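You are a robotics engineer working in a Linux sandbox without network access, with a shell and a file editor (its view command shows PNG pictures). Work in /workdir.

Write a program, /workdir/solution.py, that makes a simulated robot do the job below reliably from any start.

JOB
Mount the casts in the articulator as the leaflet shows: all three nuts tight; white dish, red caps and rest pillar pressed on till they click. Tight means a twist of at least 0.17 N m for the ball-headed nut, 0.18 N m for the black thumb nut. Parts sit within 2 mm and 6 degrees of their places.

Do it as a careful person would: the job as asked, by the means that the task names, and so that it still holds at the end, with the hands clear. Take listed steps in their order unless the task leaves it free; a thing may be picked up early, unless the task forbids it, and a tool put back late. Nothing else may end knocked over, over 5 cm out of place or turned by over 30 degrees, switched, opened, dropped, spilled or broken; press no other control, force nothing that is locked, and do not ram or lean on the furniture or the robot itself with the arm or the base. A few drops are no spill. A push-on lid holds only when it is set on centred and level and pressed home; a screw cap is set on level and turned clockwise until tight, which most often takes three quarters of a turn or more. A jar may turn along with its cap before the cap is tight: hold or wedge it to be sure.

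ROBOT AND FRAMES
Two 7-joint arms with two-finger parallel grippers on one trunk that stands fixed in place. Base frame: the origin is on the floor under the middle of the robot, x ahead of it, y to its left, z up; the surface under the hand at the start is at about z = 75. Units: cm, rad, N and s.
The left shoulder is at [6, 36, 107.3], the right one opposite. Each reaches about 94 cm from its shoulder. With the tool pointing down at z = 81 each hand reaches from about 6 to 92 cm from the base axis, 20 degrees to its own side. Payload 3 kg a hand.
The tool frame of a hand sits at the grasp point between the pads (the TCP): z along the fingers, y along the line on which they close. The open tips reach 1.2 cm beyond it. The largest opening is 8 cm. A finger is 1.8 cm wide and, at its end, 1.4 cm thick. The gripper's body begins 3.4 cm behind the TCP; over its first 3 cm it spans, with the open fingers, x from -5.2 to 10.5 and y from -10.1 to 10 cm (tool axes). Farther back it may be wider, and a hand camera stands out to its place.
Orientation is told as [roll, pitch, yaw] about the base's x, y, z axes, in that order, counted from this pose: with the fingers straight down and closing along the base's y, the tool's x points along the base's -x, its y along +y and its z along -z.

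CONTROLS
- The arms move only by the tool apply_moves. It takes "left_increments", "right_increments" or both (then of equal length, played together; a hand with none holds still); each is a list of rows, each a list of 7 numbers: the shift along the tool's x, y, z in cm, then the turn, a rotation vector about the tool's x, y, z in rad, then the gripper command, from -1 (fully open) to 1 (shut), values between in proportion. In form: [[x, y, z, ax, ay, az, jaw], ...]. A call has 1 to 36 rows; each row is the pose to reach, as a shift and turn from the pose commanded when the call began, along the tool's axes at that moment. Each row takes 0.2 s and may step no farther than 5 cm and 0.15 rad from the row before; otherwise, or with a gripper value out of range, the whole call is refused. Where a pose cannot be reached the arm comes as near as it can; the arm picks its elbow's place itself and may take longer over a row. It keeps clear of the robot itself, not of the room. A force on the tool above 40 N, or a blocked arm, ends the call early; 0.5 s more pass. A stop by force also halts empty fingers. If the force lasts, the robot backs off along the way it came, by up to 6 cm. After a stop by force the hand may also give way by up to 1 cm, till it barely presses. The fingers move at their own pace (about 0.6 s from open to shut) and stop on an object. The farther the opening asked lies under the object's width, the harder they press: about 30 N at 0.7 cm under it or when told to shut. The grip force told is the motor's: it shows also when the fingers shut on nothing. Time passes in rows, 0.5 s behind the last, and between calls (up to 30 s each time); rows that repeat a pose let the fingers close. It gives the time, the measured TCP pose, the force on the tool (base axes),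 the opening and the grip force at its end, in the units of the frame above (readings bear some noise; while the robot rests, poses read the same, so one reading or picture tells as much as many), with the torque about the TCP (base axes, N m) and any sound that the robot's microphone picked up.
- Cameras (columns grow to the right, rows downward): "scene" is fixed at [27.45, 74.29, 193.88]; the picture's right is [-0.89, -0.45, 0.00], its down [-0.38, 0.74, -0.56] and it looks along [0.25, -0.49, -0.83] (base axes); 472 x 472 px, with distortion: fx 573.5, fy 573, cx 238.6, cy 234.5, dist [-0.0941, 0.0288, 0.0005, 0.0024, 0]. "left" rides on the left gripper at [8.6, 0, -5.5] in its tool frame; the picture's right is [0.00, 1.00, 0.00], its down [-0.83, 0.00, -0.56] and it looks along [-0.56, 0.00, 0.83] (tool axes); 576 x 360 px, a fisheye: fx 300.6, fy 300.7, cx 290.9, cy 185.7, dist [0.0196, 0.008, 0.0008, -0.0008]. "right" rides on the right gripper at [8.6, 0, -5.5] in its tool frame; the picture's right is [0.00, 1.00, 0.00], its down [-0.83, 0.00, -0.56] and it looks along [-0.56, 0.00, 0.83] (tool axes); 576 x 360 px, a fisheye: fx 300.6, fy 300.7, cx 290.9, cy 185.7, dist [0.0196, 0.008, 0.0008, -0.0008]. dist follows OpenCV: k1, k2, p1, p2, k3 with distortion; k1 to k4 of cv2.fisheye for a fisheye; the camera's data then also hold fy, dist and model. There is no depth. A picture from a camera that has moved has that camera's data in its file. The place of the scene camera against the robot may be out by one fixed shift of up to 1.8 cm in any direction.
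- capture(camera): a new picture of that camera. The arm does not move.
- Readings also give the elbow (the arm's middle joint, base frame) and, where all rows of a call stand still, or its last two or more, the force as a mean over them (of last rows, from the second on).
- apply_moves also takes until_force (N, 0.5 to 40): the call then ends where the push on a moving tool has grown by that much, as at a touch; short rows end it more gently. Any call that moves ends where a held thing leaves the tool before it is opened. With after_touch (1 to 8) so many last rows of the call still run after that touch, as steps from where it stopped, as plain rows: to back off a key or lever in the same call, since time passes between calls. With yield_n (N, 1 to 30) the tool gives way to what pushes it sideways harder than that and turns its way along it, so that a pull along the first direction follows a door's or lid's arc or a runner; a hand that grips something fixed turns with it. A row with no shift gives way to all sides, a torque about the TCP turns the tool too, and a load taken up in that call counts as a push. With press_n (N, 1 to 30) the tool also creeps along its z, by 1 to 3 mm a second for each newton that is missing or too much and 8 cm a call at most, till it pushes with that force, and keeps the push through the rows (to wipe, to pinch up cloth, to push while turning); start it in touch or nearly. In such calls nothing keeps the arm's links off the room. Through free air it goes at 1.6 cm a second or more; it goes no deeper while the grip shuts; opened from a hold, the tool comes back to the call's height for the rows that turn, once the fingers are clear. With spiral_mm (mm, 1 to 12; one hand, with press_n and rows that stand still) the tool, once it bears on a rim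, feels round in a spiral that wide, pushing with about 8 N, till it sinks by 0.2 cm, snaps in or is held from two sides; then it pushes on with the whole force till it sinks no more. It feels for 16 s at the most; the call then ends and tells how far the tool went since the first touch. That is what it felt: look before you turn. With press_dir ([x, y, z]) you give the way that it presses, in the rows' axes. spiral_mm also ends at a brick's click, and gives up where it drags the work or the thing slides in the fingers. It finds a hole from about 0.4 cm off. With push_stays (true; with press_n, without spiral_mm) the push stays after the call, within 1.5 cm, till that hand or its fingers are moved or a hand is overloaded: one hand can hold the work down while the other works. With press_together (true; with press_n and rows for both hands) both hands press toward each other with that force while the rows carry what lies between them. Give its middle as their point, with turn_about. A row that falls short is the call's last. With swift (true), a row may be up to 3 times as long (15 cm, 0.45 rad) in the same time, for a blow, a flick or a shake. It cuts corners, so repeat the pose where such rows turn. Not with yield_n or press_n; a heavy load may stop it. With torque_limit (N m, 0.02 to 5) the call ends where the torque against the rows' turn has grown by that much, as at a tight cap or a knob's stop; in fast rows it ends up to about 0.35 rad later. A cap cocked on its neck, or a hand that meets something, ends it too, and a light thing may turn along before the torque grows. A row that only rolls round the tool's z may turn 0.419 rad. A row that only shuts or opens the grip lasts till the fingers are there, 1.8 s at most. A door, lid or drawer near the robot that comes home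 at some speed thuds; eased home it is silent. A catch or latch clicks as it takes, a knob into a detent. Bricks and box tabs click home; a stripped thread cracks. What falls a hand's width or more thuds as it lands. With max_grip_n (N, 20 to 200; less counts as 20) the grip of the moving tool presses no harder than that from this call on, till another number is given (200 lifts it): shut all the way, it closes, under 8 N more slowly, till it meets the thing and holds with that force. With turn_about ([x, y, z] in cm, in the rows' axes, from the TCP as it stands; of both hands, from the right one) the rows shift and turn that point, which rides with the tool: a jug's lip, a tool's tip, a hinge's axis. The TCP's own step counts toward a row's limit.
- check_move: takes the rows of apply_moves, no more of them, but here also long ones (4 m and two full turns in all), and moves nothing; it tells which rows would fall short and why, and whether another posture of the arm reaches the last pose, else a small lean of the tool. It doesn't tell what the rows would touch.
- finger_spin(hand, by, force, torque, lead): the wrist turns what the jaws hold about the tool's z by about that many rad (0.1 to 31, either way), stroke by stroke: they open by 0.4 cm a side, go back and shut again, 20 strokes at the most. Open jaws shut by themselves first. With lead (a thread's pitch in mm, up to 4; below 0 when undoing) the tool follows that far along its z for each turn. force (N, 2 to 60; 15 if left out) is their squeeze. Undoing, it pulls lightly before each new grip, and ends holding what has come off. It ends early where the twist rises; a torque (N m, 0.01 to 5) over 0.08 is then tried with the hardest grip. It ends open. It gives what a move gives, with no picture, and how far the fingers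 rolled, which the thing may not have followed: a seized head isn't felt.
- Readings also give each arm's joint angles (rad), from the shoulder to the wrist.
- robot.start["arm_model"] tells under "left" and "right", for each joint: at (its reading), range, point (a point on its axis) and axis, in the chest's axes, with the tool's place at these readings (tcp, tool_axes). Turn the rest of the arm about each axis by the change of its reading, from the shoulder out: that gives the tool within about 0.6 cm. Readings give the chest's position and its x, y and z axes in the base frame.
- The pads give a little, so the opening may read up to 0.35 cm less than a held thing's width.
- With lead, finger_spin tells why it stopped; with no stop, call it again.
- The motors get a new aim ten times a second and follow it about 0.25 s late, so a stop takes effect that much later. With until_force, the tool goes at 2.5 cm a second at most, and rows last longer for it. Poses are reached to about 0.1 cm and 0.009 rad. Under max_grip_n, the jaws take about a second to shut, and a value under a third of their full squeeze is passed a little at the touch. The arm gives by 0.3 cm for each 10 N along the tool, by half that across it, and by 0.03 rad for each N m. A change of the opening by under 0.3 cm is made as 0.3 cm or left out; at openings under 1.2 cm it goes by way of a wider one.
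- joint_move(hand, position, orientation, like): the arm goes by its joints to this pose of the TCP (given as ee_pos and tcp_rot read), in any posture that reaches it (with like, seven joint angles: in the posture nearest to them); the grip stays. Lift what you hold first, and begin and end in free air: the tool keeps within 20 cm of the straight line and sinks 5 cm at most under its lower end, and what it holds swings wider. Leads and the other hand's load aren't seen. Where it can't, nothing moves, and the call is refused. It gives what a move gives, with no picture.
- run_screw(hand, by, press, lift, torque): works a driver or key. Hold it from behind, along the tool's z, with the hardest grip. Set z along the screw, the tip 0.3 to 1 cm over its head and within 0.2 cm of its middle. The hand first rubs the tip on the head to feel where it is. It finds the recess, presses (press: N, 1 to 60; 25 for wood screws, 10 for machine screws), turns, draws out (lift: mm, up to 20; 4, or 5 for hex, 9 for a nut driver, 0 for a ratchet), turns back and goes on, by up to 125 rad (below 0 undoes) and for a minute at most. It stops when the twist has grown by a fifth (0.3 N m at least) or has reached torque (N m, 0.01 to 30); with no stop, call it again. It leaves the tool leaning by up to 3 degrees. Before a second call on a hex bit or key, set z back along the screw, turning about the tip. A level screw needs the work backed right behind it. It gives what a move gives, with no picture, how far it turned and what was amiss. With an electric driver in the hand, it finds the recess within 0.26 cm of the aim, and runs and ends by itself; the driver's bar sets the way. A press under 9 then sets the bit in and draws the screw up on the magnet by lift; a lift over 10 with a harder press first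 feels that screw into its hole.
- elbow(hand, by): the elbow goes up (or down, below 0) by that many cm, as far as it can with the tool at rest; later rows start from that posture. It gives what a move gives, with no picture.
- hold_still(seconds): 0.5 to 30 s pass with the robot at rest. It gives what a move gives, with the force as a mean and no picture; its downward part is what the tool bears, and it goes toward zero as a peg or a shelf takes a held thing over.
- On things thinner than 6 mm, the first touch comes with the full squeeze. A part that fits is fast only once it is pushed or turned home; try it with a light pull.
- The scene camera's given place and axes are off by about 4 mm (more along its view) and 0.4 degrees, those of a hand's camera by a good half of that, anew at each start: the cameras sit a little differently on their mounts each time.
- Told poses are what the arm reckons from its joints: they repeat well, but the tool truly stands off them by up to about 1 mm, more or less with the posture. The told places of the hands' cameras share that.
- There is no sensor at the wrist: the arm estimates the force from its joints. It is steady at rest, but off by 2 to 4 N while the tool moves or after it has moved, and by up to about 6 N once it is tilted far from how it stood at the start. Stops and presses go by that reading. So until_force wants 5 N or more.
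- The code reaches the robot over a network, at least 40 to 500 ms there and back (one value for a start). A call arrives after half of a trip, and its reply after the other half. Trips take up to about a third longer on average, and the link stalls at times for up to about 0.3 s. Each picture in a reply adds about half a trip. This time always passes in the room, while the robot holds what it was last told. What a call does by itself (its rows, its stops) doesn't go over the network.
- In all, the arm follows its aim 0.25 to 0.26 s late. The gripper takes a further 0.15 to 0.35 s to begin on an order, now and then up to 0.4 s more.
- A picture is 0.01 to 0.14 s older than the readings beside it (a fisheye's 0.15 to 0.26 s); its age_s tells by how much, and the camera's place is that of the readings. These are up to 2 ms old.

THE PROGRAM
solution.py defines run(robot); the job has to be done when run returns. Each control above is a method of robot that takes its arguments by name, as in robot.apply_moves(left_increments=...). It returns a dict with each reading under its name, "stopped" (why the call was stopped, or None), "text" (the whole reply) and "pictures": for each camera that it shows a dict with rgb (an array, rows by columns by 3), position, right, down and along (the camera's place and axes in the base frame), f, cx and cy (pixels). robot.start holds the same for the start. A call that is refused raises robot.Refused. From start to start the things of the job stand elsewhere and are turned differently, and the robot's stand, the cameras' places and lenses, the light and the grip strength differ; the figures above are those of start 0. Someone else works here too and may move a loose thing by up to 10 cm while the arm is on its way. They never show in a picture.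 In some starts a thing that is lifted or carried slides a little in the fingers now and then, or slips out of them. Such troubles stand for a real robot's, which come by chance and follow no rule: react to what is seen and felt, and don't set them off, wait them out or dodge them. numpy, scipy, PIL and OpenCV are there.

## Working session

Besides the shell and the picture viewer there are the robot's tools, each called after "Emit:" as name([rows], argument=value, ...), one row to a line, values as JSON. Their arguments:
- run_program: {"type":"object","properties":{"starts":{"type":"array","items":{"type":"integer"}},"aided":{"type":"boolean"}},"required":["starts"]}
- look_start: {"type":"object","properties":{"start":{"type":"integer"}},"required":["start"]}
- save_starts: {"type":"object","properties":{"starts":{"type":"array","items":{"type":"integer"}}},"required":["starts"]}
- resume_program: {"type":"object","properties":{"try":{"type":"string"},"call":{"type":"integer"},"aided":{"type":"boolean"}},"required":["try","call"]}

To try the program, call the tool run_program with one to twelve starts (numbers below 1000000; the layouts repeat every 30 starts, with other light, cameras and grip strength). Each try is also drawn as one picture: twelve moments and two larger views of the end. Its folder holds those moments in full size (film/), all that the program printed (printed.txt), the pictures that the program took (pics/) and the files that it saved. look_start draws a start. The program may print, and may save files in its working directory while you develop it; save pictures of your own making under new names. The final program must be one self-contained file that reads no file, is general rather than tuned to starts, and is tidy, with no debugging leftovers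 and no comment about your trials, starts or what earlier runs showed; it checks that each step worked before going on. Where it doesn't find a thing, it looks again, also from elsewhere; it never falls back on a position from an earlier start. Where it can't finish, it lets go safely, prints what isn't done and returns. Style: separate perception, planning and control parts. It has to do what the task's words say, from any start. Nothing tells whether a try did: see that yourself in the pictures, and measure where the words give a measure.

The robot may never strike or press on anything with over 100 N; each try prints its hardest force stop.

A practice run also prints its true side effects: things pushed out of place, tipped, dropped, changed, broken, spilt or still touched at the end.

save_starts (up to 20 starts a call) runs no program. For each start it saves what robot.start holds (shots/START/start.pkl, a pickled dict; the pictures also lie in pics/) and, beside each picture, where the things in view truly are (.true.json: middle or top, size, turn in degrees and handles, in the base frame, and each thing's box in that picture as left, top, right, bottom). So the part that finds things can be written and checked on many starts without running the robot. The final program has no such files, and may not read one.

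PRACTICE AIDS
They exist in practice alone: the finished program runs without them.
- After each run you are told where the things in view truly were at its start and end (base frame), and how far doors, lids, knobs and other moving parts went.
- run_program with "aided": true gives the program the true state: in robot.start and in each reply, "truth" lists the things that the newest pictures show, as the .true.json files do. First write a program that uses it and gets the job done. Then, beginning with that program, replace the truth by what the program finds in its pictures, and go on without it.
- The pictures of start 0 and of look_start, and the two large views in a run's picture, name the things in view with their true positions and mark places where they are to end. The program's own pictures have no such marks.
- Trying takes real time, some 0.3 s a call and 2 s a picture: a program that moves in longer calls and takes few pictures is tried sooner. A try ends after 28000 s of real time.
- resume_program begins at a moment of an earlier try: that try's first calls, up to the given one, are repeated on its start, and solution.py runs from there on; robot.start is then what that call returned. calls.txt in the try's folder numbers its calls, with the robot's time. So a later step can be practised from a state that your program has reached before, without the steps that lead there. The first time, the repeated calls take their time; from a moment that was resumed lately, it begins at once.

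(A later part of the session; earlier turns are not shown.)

```bash
cd /workdir; cat src/90_job*; cat src/70_lookout*
```

```text
# =============================================================================
# The job
# =============================================================================

class Job:
    """Goes through the leaflet, and tries again where a step goes wrong."""

    ATTEMPTS = 8

    def __init__(self, robot):
        self.refused = robot.Refused
        self.arms = [Arm(robot, 'left'), Arm(robot, 'right')]
        self.lookout = Lookout(self.arms)
        self.scene = self.handler = self.fastener = self.fitting = None
        self.shunned = []       # grasps that have failed on a part as it lies now

    def persist(self, action, *arguments):
        """Carries the action out, starting it afresh after each setback."""
        self.shunned = []
        for _ in range(self.ATTEMPTS):
            try:
                return action(*arguments)
            except (Setback, self.refused) as setback:
                reason = str(setback)
                print(f'Trying again: {reason}.')
                self.free_hands()
        raise Failure(reason)

    def free_hands(self):
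        """Puts back what is still held."""
        handler = self.handler
        if handler and handler.load:
            try:
                handler.put_back()
            except (Setback, self.refused):
                handler.give_up_load()

    def take(self, part, plan, clearing=True):
        """Looks at the part and picks it up for the move that `plan` asks of a planner. Returns that move."""
        def move_of(arms):
            return plan(Planner(arms, self.scene, part, self.shunned))

        if part.rating < TRUSTED:
            self.lookout.search(part)
        move = move_of(self.arms)
        for _ in range(2):
            arm = move.arm if move else self.arms[int(part.middle[1] < 0)]
            pictures = self.lookout.inspect(arm, part, part.pose @ move.grasp if move else arm.pose)
            move = move_of([arm]) or move_of(self.arms)
            if move and move.arm is arm:
                self.shunned.append((arm.name, (part.pose @ move.grasp)[:3, :3]))
                self.handler.pick(part, move, pictures)
                self.shunned.pop()
                return move
        if clearing:
            self.make_room(part, plan)
        raise Setback(f'the hands had no room to move the {part.kind.name}')

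    def make_room(self, part, plan):
        """Moves away the loose part that shuts this one in, or else pushes this one into the open."""
        blocker = part_that_blocks(self.arms, self.scene, part, plan)
        shove = None if blocker or part.in_holder else shove_for(self.arms, self.scene, part)
        if blocker:
            self.move_aside(blocker, clearing=False)
        elif shove:
            self.handler.shove(part, shove)

    def move_aside(self, part, clearing=True):
        self.stop_over(self.take(part, Planner.stopover, clearing))

    def stop_over(self, move):
        self.handler.set_down(move.target @ move.grasp, move.settled)
        self.shunned = []

    def start(self):
        self.lookout.survey()
        self.scene = self.lookout.scene
        self.handler, self.fastener = Handler(self.lookout), Fastener(self.scene)

    def set_up(self):
        """Step 1: the lower frame stands where both arms reach it, with room around it."""
        scene = self.scene
        if scene.frame.rating < TRUSTED:
            self.lookout.search(scene.frame)
        site = scene.site = choose_site(self.arms, scene)
        for _ in scene.loose:
            part = part_in_the_way(self.arms, scene)
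            if part is None:
                break
            self.move_aside(part)
        if site is not scene.frame.pose:
            move = self.take(scene.frame, lambda planner: planner.direct(site))
            self.handler.set_down(move.target @ move.grasp, site)
        for arm in sorted(self.arms, key=lambda arm: arm.parked):
            self.lookout.calibrate(arm)
        if gap_between(scene.frame.pose, site)[0] > 2.5:
            raise Setback('the lower frame does not stand where it should')

    def fetch(self, step):
        """Takes up a part for the step, by way of the desk where it has to be turned upright or handed over."""
        scene = self.scene
        parts = [part for part in scene.loose if part.kind is step.kind]
        part = min(parts, key=lambda part: (part.rating < TRUSTED, np.linalg.norm(part.middle - scene.frame.middle)))
        for stops in range(6):
            scene.site = scene.frame.pose
            place = shifted(scene.site @ scene.place_of(step), -PRESS_GIVE * step.clicks * UP)
            move = self.take(part, lambda planner: planner.toward(place, step.twist > 0, stops))
            if move.settled is None:
                return
            self.stop_over(move)
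        raise Setback(f'the {step.kind.name} could not be turned upright')

    def put_in(self, step):
        self.fetch(step)
        self.fitting = self.handler.insert(step)
        try:
            if step.twist:
                self.fastener.start_thread(self.fitting)
            elif step.clicks:
                self.fastener.press_home(self.fitting)
        finally:
            self.handler.let_go()

    def mount(self, step):
        """Puts the step's part in, makes it fast and checks it."""
        scene, fastener = self.scene, self.fastener
        if scene.frame.rating < TRUSTED:
            self.lookout.relocate()
        if not self.fitting:
            self.put_in(step)
        fitting = self.fitting
        if step.twist:
            fastener.screw_down(fitting)
        elif step.clicks and not fitting.fast:
            fastener.poke_home(fitting)
        fit = self.lookout.measure_mounted(fitting.arm, step, fitting.part, fitting.place)
        if not self.is_done(fitting, fit):
            self.prepare_retry(fitting, fit)
            raise Setback(f'the {step.kind.name} is not home')
        if step.kind is THUMB_NUT and not fitting.squared:
            fastener.square_plate(fitting)
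            return self.mount(step)
        measured = blend(fitting.place, fit.pose, 0.5 * sits_right(step.kind, fit, fitting.place))
        scene.mount(fitting.part, squared(measured, step.place[2]))
        self.fitting = None

    @staticmethod
    def is_done(fitting, fit):
        step, right = fitting.step, sits_right(fitting.step.kind, fit, fitting.place)
        if step.twist:
            return fitting.fast and (right or fit.score < FITTING)
        return fitting.fast if step.clicks else right

    def prepare_retry(self, fitting, fit):
        """A nut that sits on its thread stays there to be turned on; any other part is to be taken up again."""
        step = fitting.step
        aside, height = offset_from(step.kind, fit, fitting.place)
        if not (step.twist and fit.score > FITTING and aside < 0.5):
            fitting.part.pose, self.fitting = self.scene.frame.pose @ fit.pose, None
        elif height > step.entry - 0.15:
            self.fastener.restart_thread(fitting)

    def plumb_pin(self):
        """Pressing on the hinge rocks the upper frame, which leaves the pin askew or throws it out."""
        scene, step = self.scene, next(step for step in LEAFLET if step.kind is PIN)
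        if scene.loose:
            self.mount(step)
        arm = min(self.arms, key=lambda arm: arm.parked)
        above = self.fastener.across(arm, np.add(step.place, 16 * UP), np.pi / 2)
        if not self.lookout.track([self.lookout.look_from(arm, above)], scene.seat_of(step)):
            self.lookout.relocate()
            raise Setback('the articulator was not where it had been')
        if not self.fastener.plumb(arm, step):
            scene.unmount(PIN)
            raise Setback('the pin is not in its guide')

    def work(self):
        self.persist(self.start)
        self.persist(self.set_up)
        for step in LEAFLET:
            self.persist(self.mount, step)
        self.persist(self.plumb_pin)

    def withdraw(self):
        self.free_hands()
        for arm in self.arms:
            try:
                arm.park(self.scene and obstacles_of(self.scene))
            except (Setback, self.refused) as setback:
                print(f'The {arm.name} arm is not parked: {setback}.')


def run(robot):
    job = Job(robot)
    try:
        job.work()
        print('The casts are mounted.')
    except Failure as failure:
        left = [each.kind.name for each in (job.scene.loose if job.scene else LEAFLET)]
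        print(f'Stopped: {failure}. Not done: {", ".join(left) or "setting the pin plumb"}.')
    finally:
        job.withdraw()


# =============================================================================
# Control: looking
# =============================================================================

class Lookout:
    """Takes the pictures that keep the scene true."""

    SWEEPS = ((0.0, ((39, 34), (55, 34), (70, 34), (70, 11), (55, 11), (39, 11))),
              (0.7, ((44, 36), (60, 36), (74, 30), (62, 16), (58, -2), (42, 8))),
              (-0.7, ((36, 38), (52, 38), (68, 38), (68, 20), (52, 20), (36, 20))))

    def __init__(self, arms):
        self.arms, self.scene = arms, None

    def park(self, but=None):
        for arm in self.arms:
            if arm is not but and not arm.parked:
                arm.park(self.scene and obstacles_of(self.scene))

    def look_from(self, arm, pose):
        self.park(but=arm)
        arm.aim_jaws(8.0)
        arm.travel(pose, obstacles_of(self.scene))
        return arm.picture()

    def sweep(self, number):
        """Pictures of the whole desk from high above; each number gives other views."""
        yaw, places = self.SWEEPS[number]
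        pictures = []
        for arm in self.arms:
            self.park(but=arm if self.scene else None)
            for x, y in places:
                pose = tool_pose([x, arm.side * y, 106], arm.side * yaw, 0.25)
                arm.aim_jaws(8.0)
                arm.travel(pose, obstacles_of(self.scene)) if self.scene else arm.follow([pose], rest=1)
                pictures.append(arm.picture())
        return pictures

    def survey(self):
        """Finds the desk, the lower frame and as many of the parts as show."""
        pictures = []
        for number in range(len(self.SWEEPS)):
            pictures += self.sweep(number)
            for arm in self.arms:
                own = [picture for picture in pictures if picture.camera is arm.camera]
                learn_table_tone(own)
                calibrate_on_fingers(own[-1])
            self.scene = find_scene(pictures) or self.scene
            if self.scene and min(part.rating for part in self.scene.others()) > TRUSTED:
                break
        if not self.scene or self.scene.frame.rating < TRUSTED:
            raise Failure('the lower frame was not found')

    def finder(self, pictures, part, near=True):
        known = [other for other in self.scene.others(part) if other.rating > TRUSTED]
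        return Finder(pictures, self.scene.desk, known, part.middle if near else None)

    def find_near(self, pictures, part):
        """The best candidate for the part about where it was, or None."""
        if not pictures:
            return None
        finder = self.finder(pictures, part)
        found = finder.find(part.kind, part.pose)
        return found if found.rating >= TRUSTED else finder.find(part.kind, part.pose, thorough=True)

    def search(self, part):
        """Looks over the whole desk for a part that is not where it was. A doubtful find is left to the close look."""
        pictures = []
        for number in range(len(self.SWEEPS)):
            pictures += self.sweep(number)
            found = self.finder(pictures, part, near=False).find(part.kind, thorough=True)
            if part.update(found):
                return
        if found is None or found.rating < 0.3 * TRUSTED:
            raise Failure(f'the {part.kind.name} was not found')
        part.pose = found.pose

    def relocate(self):
        """Looks from high above for an articulator that is not where it was."""
        frame = self.scene.frame
        for number in range(len(self.SWEEPS)):
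            pictures = self.sweep(number)
            if self.track([pictures[k] for k in best_views(pictures, LOWER.shape, frame.pose, 4)]):
                frame.rating = 1.0
                return
        raise Failure('the articulator was not found')

    def inspect(self, arm, part, last):
        """Measures a loose part from close by, ending with the tool turned much like `last`. Returns the pictures."""
        farther = 0.0
        for _ in range(4):
            expected = part.middle
            pictures = [self.look_from(arm, pose) for pose in viewpoints(arm, self.scene, part, last, farther)]
            found = self.find_near(pictures, part)
            seen = part.update(found)
            if seen and not farther and np.linalg.norm(part.middle - expected) < 3:
                return pictures
            if farther and not seen:
                if found is None or found.rating < 0.6 * TRUSTED:
                    break
                part.pose = found.pose
            farther = 0.0 if seen or farther else 13.0
        part.rating = 0.0
        raise Setback(f'the {part.kind.name} is not where it was')

    def recheck(self, arm, part, pictures):
        """A last look before the fingers come down."""
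        pictures = pictures + [arm.picture()]
        now = self.finder(pictures[-1:], part).judge(part.kind, part.pose, 0.03)
        if now.rating < 0.6 * TRUSTED or np.linalg.norm(now.middle - part.middle) > 0.5:
            raise Setback(f'the {part.kind.name} has moved')
        finder = self.finder(pictures, part)
        closer = finder.levelled(finder.judge(part.kind, part.pose, 0.05))
        if closer.rating > TRUSTED:
            part.pose = closer.pose

    def track(self, pictures, seat=None):
        """Takes the articulator's pose, and that of one mounted part in it, from the pictures. Returns whether they show it."""
        scene = self.scene
        fit = fit_articulator(scene, pictures, scene.frame.pose)
        if fit.score < FITTING:
            fit = find_articulator(scene, pictures)
        if fit.score < FITTING:
            return False
        scene.frame.pose = fit.pose
        if seat:
            fit = fit_seat(scene, seat, pictures)
            if fit.score > FITTING:
                seat.pose = squared(inverse(scene.frame.pose) @ fit.pose, seat.pose[2, 3])
        return True

    def calibrate(self, arm):
        """Learns how the arm's camera sits, from three views of the bare lower frame."""
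        frame = self.scene.frame
        pictures = [self.look_from(arm, tool_pose(frame.middle + 12 * UP, arm.side * yaw * DEG)) for yaw in (-85, -15, 55)]
        if not self.track(pictures):
            frame.rating = 0.0
            raise Setback('the lower frame is not where it was')
        sights = [(picture, LOWER.shape, False) for picture in pictures] + [(pictures[1], finger_marks(8.0), True)]
        calibrate(arm.camera, sights, FINE, frame.pose)
        self.track(pictures)

    def measure_mounted(self, arm, step, part, place):
        """The fit of a part that should sit at this place of the articulator, in the lower frame's axes.

        A doubtful first look, from where the hand stands, is followed by two from the sides.
        """
        scene, pictures = self.scene, [arm.picture()]
        for again in (False, True):
            part.pose = scene.frame.pose @ place
            if again:
                pictures = [self.look_from(arm, pose) for pose in viewpoints(arm, scene, part, arm.pose)[::-1]] or pictures
            self.track([picture.masked(*part.blocker) for picture in pictures])
            fit = fit_mounted(scene, step, place, pictures)
            if sits_right(step.kind, fit, place):
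                break
        return fit
```

```bash
cd /workdir; cat src/20_parts*; cat dev/t19.py; cat dev/t27.py; cat dev/t36.py
```

```text
# =============================================================================
# The parts. Each has its origin in the middle of its underside, as mounted:
# z up, y toward the articulator's hinge.
# =============================================================================

HINGE_X, HINGE_Y, NOSE_Y = 4.6, 5.6, -6.2
PALE = ('white', 'metal')
CAST_BASE = mirrored([(0.6, -3.15), (1.6, -2.75), (2.52, -1.72), (2.9, -0.15), (2.9, 2.2), (2.5, 2.55)])
ARCH = [(0.0, -1.82), (0.85, -1.56), (1.48, -0.93), (1.89, -0.12), (2.12, 0.75), (2.23, 1.64), (2.26, 2.54)]


def arch(offset, count):
    """Points of the dental arch's middle line, moved outward by the offset."""
    knots = np.vstack([np.array(ARCH[:0:-1]) * [-1, 1], ARCH])
    line = CubicSpline(np.linspace(0, 1, len(knots)), knots)
    share = np.linspace(0, 1, count)
    return line(share) + offset * unit(line(share, 1))[:, ::-1] * [1, -1]


def with_arch(shape, inner, outer, low, high):
    inside, outside = arch(inner, 9), arch(outer, 9)
    for k in range(8):
        shape.body(np.vstack([inside[k:k + 2], outside[k:k + 2]]), low, high)
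    return shape


def with_key(shape, low, half=0.7):
    return shape.prism(rectangle(half, half), low, low + 0.62, rectangle(0.54, 0.54))


def lower_frame():
    half = [(1.8, -7.78), (3.3, -1.0), (3.3, 3.92), (5.8, 3.92), (6.22, 4.1), (6.4, 4.52), (6.4, 6.71),
            (6.22, 7.13), (5.8, 7.31)]
    shape = Shape().painted('dark').loop(mirrored(half), 0.3).loop(mirrored(half), 1.55)
    shape.body(mirrored(half[:3]), 0.0, 1.55).body(mirrored(half[3:]), 0.0, 1.55)
    for x in (-HINGE_X, HINGE_X):
        shape.prism(rectangle(1.2, 1.2, x, HINGE_Y), 1.55, 3.1).loop(rectangle(0.62, 0.62, x, HINGE_Y), 3.1)
    shape.painted().prism(rectangle(0.65, 0.65), 1.55, 2.22, rectangle(0.545, 0.545))
    return shape.round(0.42, 1.55, 2.22, 0, NOSE_Y)


def dish():
    return Shape(0.12).painted(*PALE).round(1.4, 0, 1.4).ring(1.24, 1.4).ring(0.45, 0)


def post():
    shape = Shape().prism(rectangle(0.5, 0.5), 0, 1.45).prism(rectangle(0.8, 0.8), 1.45, 6.9)
    return shape.painted(*PALE).body(rectangle(0.8, 0.8), 6.85, 6.9).round(0.38, 6.9, 8.6)


def post_ends():
    return Shape(0.1).prism(rectangle(0.5, 0.5), 0, 1.45).body(rectangle(0.8, 0.8), 1.45, 6.9).round(0.38, 6.9, 8.6)


def brace():
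    shape = Shape().painted('dark').prism(rectangle(5.83, 1.0), 0, 0.78)
    return shape.ring(0.545, 0.78, HINGE_X).ring(0.545, 0.78, -HINGE_X)


def ball_nut():
    shape = Shape(0.12).painted('brass').round(1.23, 0, 1.02).ring(0.42, 0)
    return shape.painted().round(0.29, 1.02, 2.0, rims=(True, False)).ball(0.526, 2.357)


def plate(colour):
    return with_key(Shape().painted(colour).round(2.6, 0, 1.0), 1.0)


def yellow_cast():
    shape = Shape().painted('yellow').round(2.5, 0.0, 1.27, rims=(True, False)).prism(CAST_BASE, 1.27, 2.11)
    return with_arch(shape, -0.5, 0.5, 2.11, 3.7)


def wax_bite():
    shape = with_arch(Shape().painted('red'), -0.683, 0.683, 0.0, 1.1)
    for side in (-1, 1):
        wall = arch(side * 0.683, 49)
        shape.curve(wall, 0.0).curve(wall, 1.1).curve(arch(side * 0.477, 49), 1.1)
        for end in wall[[0, -1]]:
            shape.line([*end, 0.0], [*end, 1.1])
    return shape


def blue_cast():
    shape = with_arch(Shape().painted('teal'), -0.5, 0.5, 0.0, 1.58).prism(CAST_BASE, 1.58, 2.43)
    return with_key(shape.painted(*PALE).round(2.5, 2.43, 3.75), 3.75, 0.72)


def upper_frame():
    half = [(1.51, -7.4), (1.51, 4.27), (5.9, 4.27), (5.9, 6.9)]
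    shape = Shape().painted(*PALE).loop(mirrored(half), 0.0).loop(mirrored(half), 1.0).loop(rectangle(0.75, 0.75), 1.0)
    shape.body(mirrored(half[:2]), 0.0, 1.0).body(mirrored(half[2:]), 0.0, 1.0).painted()
    for x in (-HINGE_X, HINGE_X):
        shape.round(0.845, 1.0, 1.45, x, HINGE_Y).ring(0.6, 1.45, x, HINGE_Y)
    return shape.round(0.8, 1.0, 2.0, 0, NOSE_Y).ring(0.37, 2.0, 0, NOSE_Y).round(0.4, 1.0, 1.66, 0, HINGE_Y)


def pin():
    return Shape(0.15).round(0.33, 0, 11.1, rims=(False, False)).painted('dark').round(0.68, 11.1, 12.5)


def thumb_nut():
    return Shape(0.12).painted('dark').round(1.475, 0, 1.28).ring(0.31, 1.28)


def cap():
    shape = Shape(0.12).painted('red').round(1.12, 0, 1.09, rims=(True, False)).ring(0.88, 0)
    return shape.round(1.12, 1.09, 1.4, top=0.91, rims=(False, True)).ring(1.12, 1.09, faint=(0, 0.6))


def pillar():
    shape = Shape(0.12).painted(*PALE, 'mirror').round(0.69, 0, 2.98, rims=(True, False)).ring(0.53, 0)
    shape.painted('dark').round(0.735, 2.98, 3.55, rims=(True, False)).ring(0.735, 3.55, faint=(0, 0.64))
    return shape.round(0.735, 3.55, 3.88, top=0.49, rims=(False, False)).ring(0.49, 3.88, faint=(0.64, np.pi / 2))


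@dataclass(frozen=True)
class Grip:
    """Where the pads may hold a part: the point between them, and the ways they close (none: all round)."""
    point: tuple
    width: float
    bearings: tuple = ()
    rise: float = 0.0       # of the line on which they close


def wall_grips():
    """Grips on the wax bite's wall. One pad stands inside the arch, where it bears with its edges."""
    inside, grips = arch(-0.683, 200), []
    for outer, inner in zip(*(arch(offset, 13)[2:11] for offset in (0.683, -0.683))):
        way = unit(inner - outer)
        along, aside = (inside - outer) @ way, (inside - outer) @ [-way[1], way[0]]
        width, bearing = along[(np.abs(aside) < 0.9) & (along < 2.6)].max(), np.arctan2(way[1], way[0])
        grips.append(Grip((*(outer + way * width / 2), 0.75), width, (bearing, bearing + np.pi)))
    return tuple(grips)


TILT_STEP = 2.5 * DEG
TILTS = np.arange(144) * TILT_STEP


@dataclass(frozen=True, eq=False)
class Kind:
    name: str
    shape: Shape
    colours: tuple              # by which it is looked for
    grips: tuple
    symmetry: int = 1           # equal positions in a turn about z; 0 for a round part
    reversible: bool = False    # fits either way up
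    slender: bool = False       # comes in a holder
    stands: bool = True         # whether it can be left upright on the desk
    squeeze: float = 200.0      # the hardest grip that it is given
    hollow: float = 0.0         # radius of a hollow in its underside, where only that tells which way up it lies
    ends: Shape = None          # the edges that tell its two ends apart, where these look much alike
    polished: bool = False      # its flanks mirror the desk while it stands, and show its colours when it lies
    makeshift: tuple = ()       # further grips, good only to fetch it from an awkward spot

    def laid(self, tilt, bearing):
        """The part's pose on the level z = 0, tilted about the line on which pads of this bearing close."""
        axes = about_y(tilt) @ about_z(-np.pi / 2 - bearing)
        points = self.shape.corners @ axes.T
        return pose_at(-np.append((axes @ self.shape.middle)[:2], points[:, 2].min()), axes)

    @lru_cache(None)
    def settling(self, bearing):
        """For each of the TILTS, the number of the tilt at which the part comes to rest when let go; -1 if in doubt."""
        heights = [apply(self.laid(tilt, bearing), self.shape.centroid)[2] for tilt in TILTS]
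        numbers = np.arange(len(TILTS))
        ends = (numbers + np.argmin([np.roll(heights, 1), heights, np.roll(heights, -1)], 0) - 1) % len(TILTS)
        for _ in range(7):
            ends = ends[ends]
        firm = (np.roll(ends, 4) == numbers) & (np.roll(ends, -4) == numbers)
        return np.where(firm[ends] | (ends == 0), ends, -1)

    @cached_property
    def rests(self):
        """The poses in which the part lies stable, the upright one first."""
        bearing = (self.grips[0].bearings or (0.0,))[0]
        limit = 91 if self.reversible else 360 if self.symmetry == 1 else 181
        return [self.laid(TILTS[k], bearing) for k in np.unique(self.settling(bearing)) if k >= 0 and TILTS[k] < limit * DEG]


ACROSS, LENGTHWISE = (0.0, np.pi), (np.pi / 2, -np.pi / 2)
PLATE_GRIPS = (Grip((0, 0, 0.55), 5.2), Grip((0, 0, 0.72), 5.2))

LOWER = Kind('lower frame', lower_frame(), ('dark',), (Grip((0, 1.6, 1.0), 6.6, ACROSS),))
DISH = Kind('white dish', dish(), PALE, tuple(Grip((0, 0, z), 2.8) for z in (0.8, 1.05, 0.4)), 0)
POST = Kind('post', post(), PALE, tuple(Grip((0, 0, z), 1.6, ACROSS + LENGTHWISE) for z in (6.0, 4.3, 2.4)), 4,
            slender=True, stands=False, ends=post_ends(), polished=True)
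BRACE = Kind('brace', brace(), ('dark',), tuple(Grip((0, 0, z), 2.0, LENGTHWISE) for z in (0.4, 0.58)), 2, reversible=True,
             makeshift=tuple(Grip((x, 0, 0.58), 2.0, LENGTHWISE) for x in (-2.0, 2.0, -4.0, 4.0)))
NUT = Kind('ball-headed nut', ball_nut(), ('brass',), (Grip((0, 0, 0.55), 2.46), Grip((0, 0, 0.8), 2.46)), 0)
BLUE_PLATE = Kind('blue plate', plate('blue'), ('blue',), PLATE_GRIPS, 4)
YELLOW_CAST = Kind('yellow cast', yellow_cast(), ('yellow',), (Grip((0, 0.7, 1.7), 5.8, ACROSS),))
WAX = Kind('wax bite', wax_bite(), ('red',), tuple(Grip((0, 1.4, z), 5.8, ACROSS) for z in (0.6, 0.78)),
           squeeze=20.0, makeshift=wall_grips())
BLUE_CAST = Kind('blue cast', blue_cast(), PALE, (Grip((0, 0.7, 2.1), 5.8, ACROSS), Grip((0, 0, 3.2), 5.0)))
ORANGE_PLATE = Kind('orange plate', plate('orange').painted().round(0.29, 1.62, 2.85), ('orange',), PLATE_GRIPS, 4)
UPPER = Kind('upper frame', upper_frame(), PALE, tuple(Grip((0, 1.9, z), 3.0, ACROSS) for z in (0.55, 0.72)),
             makeshift=(*(Grip((0, y, 0.72), 3.0, ACROSS) for y in (-1.5, -4.5)),
                        *(Grip((x, 5.58, 0.72), 2.63, LENGTHWISE) for x in (-2.9, 2.9, -4.6, 4.6))))
PIN = Kind('pin', pin(), ('dark',), (Grip((0, 0, 11.8), 1.36), *(Grip((0, 0, z), 0.66) for z in (7.5, 4.0))), 0,
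           slender=True, stands=False)
THUMB_NUT = Kind('thumb nut', thumb_nut(), ('dark',), (Grip((0, 0, 0.7), 2.95), Grip((0, 0, 0.95), 2.95)), 0, reversible=True)
CAP = Kind('red cap', cap(), ('red',), tuple(Grip((0, 0, z), 2.25) for z in (0.65, 0.9, 0.35)), 0, hollow=0.88)
PILLAR = Kind('rest pillar', pillar(), PALE + ('dark',), (Grip((0, 0, 2.9), 1.38), Grip((0, 0, 2.2), 1.38)), 0,
              makeshift=tuple(Grip((0, 0, 1.94), 3.88, (0.0,), rise) for rise in LENGTHWISE))


@dataclass(frozen=True)
class Step:
    """The mounting of one part."""
    kind: Kind
    place: tuple            # of its origin, in the lower frame's axes
    entry: float            # how far over that place it meets its seat
    seat: Kind = LOWER      # the part that guides it
    clicks: bool = False
    twist: float = 0.0      # N m from which it is tight, if it is screwed down


SIDES = (-HINGE_X, HINGE_X)
LEAFLET = (
    Step(DISH, (0, NOSE_Y, 1.6), 0.7, clicks=True),
    *(Step(POST, (x, HINGE_Y, 1.7), 1.5) for x in SIDES),
    Step(BRACE, (0, HINGE_Y, 8.58), 1.75),
    *(Step(NUT, (x, HINGE_Y, 9.38), 0.87, POST, twist=0.17) for x in SIDES),
    Step(BLUE_PLATE, (0, 0, 1.6), 0.7),
    Step(YELLOW_CAST, (0, 0, 2.6), 0.62, BLUE_PLATE),
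    Step(WAX, (0, -0.5, 5.87), 0.55, YELLOW_CAST),
    Step(BLUE_CAST, (0, 0, 6.53), 0.6, WAX),
    Step(ORANGE_PLATE, (0, 0, 10.25), 0.7, BLUE_CAST),
    Step(UPPER, (0, 0, 11.3), 2.0),
    Step(PIN, (0, NOSE_Y, 2.82), 10.6, UPPER),
    Step(THUMB_NUT, (0, 0, 12.32), 0.63, UPPER, twist=0.18),
    *(Step(CAP, (x, HINGE_Y, 12.33), 0.55, UPPER, clicks=True) for x in SIDES),
    Step(PILLAR, (0, HINGE_Y, 12.32), 0.75, UPPER, clicks=True),
)


# The robot's hand, in the tool's axes.

FINGERTIP = 1.2         # how far the fingers reach beyond the TCP
PALM_ROWS = 12          # rows of a hand camera's picture that its own palm fills


def finger_bodies(opening):
    """The fingers as convex bodies."""
    bodies = []
    for side in (-1, 1):
        def band(inner, outer, half_x):
            return rectangle(half_x, (outer - inner) / 2, 0, side * (opening + inner + outer) / 2)
        pad, wrist = band(0, 1.5, 0.9), band(1.2, 3.2, 1.1)
        for (lower, low), (upper, high) in (((pad, 1.22), (pad, -0.55)), ((band(0.8, 1.6, 0.92), -0.3), (wrist, -2.3)),
                                            ((wrist, -2.3), (wrist, -3.6))):
            bodies.append(np.vstack([at_height(lower, low), at_height(upper, high)]))
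    return bodies


@lru_cache(16)
def finger_marks(opening):
    """Those edges of the pads that the hand's own camera sees well."""
    shape = Shape(0.1).body(rectangle(0.1, 0.1), -9.0, -8.9)
    x, near, far = 0.735, -0.566, 1.14
    for a, b in (((x, 0.1, near), (x, 1.076, near)), ((x, 0.1, far), (x, 1.566, far)), ((x, 1.076, near), (x, 1.076, far)),
                 ((-x, 0.1, near), (-x, 0.876, near)), ((x, 1.566, far), (x, 1.566, 0)),
                 ((-x, -0.02, near), (-x, -0.02, 0.034)), ((-x, -0.02, far), (-x, -0.02, 0.64)),
                 ((-x, -0.02, far), (-0.25, -0.02, far)), ((0.25, -0.02, far), (x, -0.02, far))):
        for side in (-1, 1):
            shape.line(*((np.array(p) + [0, opening / 2, 0]) * [1, side, 1] for p in (a, b)))
    return shape
from synth import *
import t10
for s in map(int,sys.argv[1:]):
    arms,scene=synth(s); print(s,'\n    '.join(whole(arms,scene)),flush=True)
from synth import *
import t10
for run in sys.argv[1:]:
    st,_=loadcalls(run); arms=[Arm(FakeRobot(st),h) for h in('left','right')]; scene=state(run,0)
    print(run,'\n    '.join(whole(arms,scene)),flush=True)
"""drops near where the part lay (as natural slips do); one kind"""
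from t10 import *
import warnings; warnings.simplefilter('ignore')
rng=np.random.default_rng(int(sys.argv[1])); steps=[int(v) for v in sys.argv[2].split(',')]; N=int(sys.argv[3]); tot=0
for run in sys.argv[4:]:
    st,_=loadcalls(run); arms=[Arm(FakeRobot(st),h) for h in('left','right')]
    for n in steps:
        step=LEAFLET[n]; kind=step.kind
        for trial in range(N):
            scene=state(run,n); part=min([p for p in scene.loose if p.kind is kind],key=lambda p:np.linalg.norm(p.middle-scene.frame.middle)); obs=obstacles_of(scene,part); home=part.middle
            r=rng.integers(len(kind.rests)) if kind.shape.radius<2.6 else 1 if kind.slender else 0
            while True:
                place=home+rng.uniform(0,.7)*(scene.frame.middle-home)+rng.normal(0,2.5,3); yaw=rng.uniform(0,6.3)
                part.pose=steadied(kind,pose_at([*place[:2],scene.desk.level(place)],about_z(yaw))@kind.rests[r])
                if obs.admit_part(kind.shape,shifted(part.pose,.1*UP),0.0) and scene.desk.furniture.distance(apply(part.pose,kind.shape.skin)+.1*UP).min()>0: break
            t=tilt_of(part.pose); pose=part.pose.copy(); c=chain(arms,scene,part,step); tot+=1
            if 'NONE' in c or c.count('|')>3 or 'NOVIEW' in c:
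                print(run[4:],n,kind.name,ps(pose),place[:2].round(),apply(inverse(scene.frame.pose),place)[:2].round(),c[:150],flush=True)
                pickle.dump((run,n,pose),open(f'/tmp/case_{run[9:]}_{n}_{trial}.pkl','wb'))
print(tot)
```

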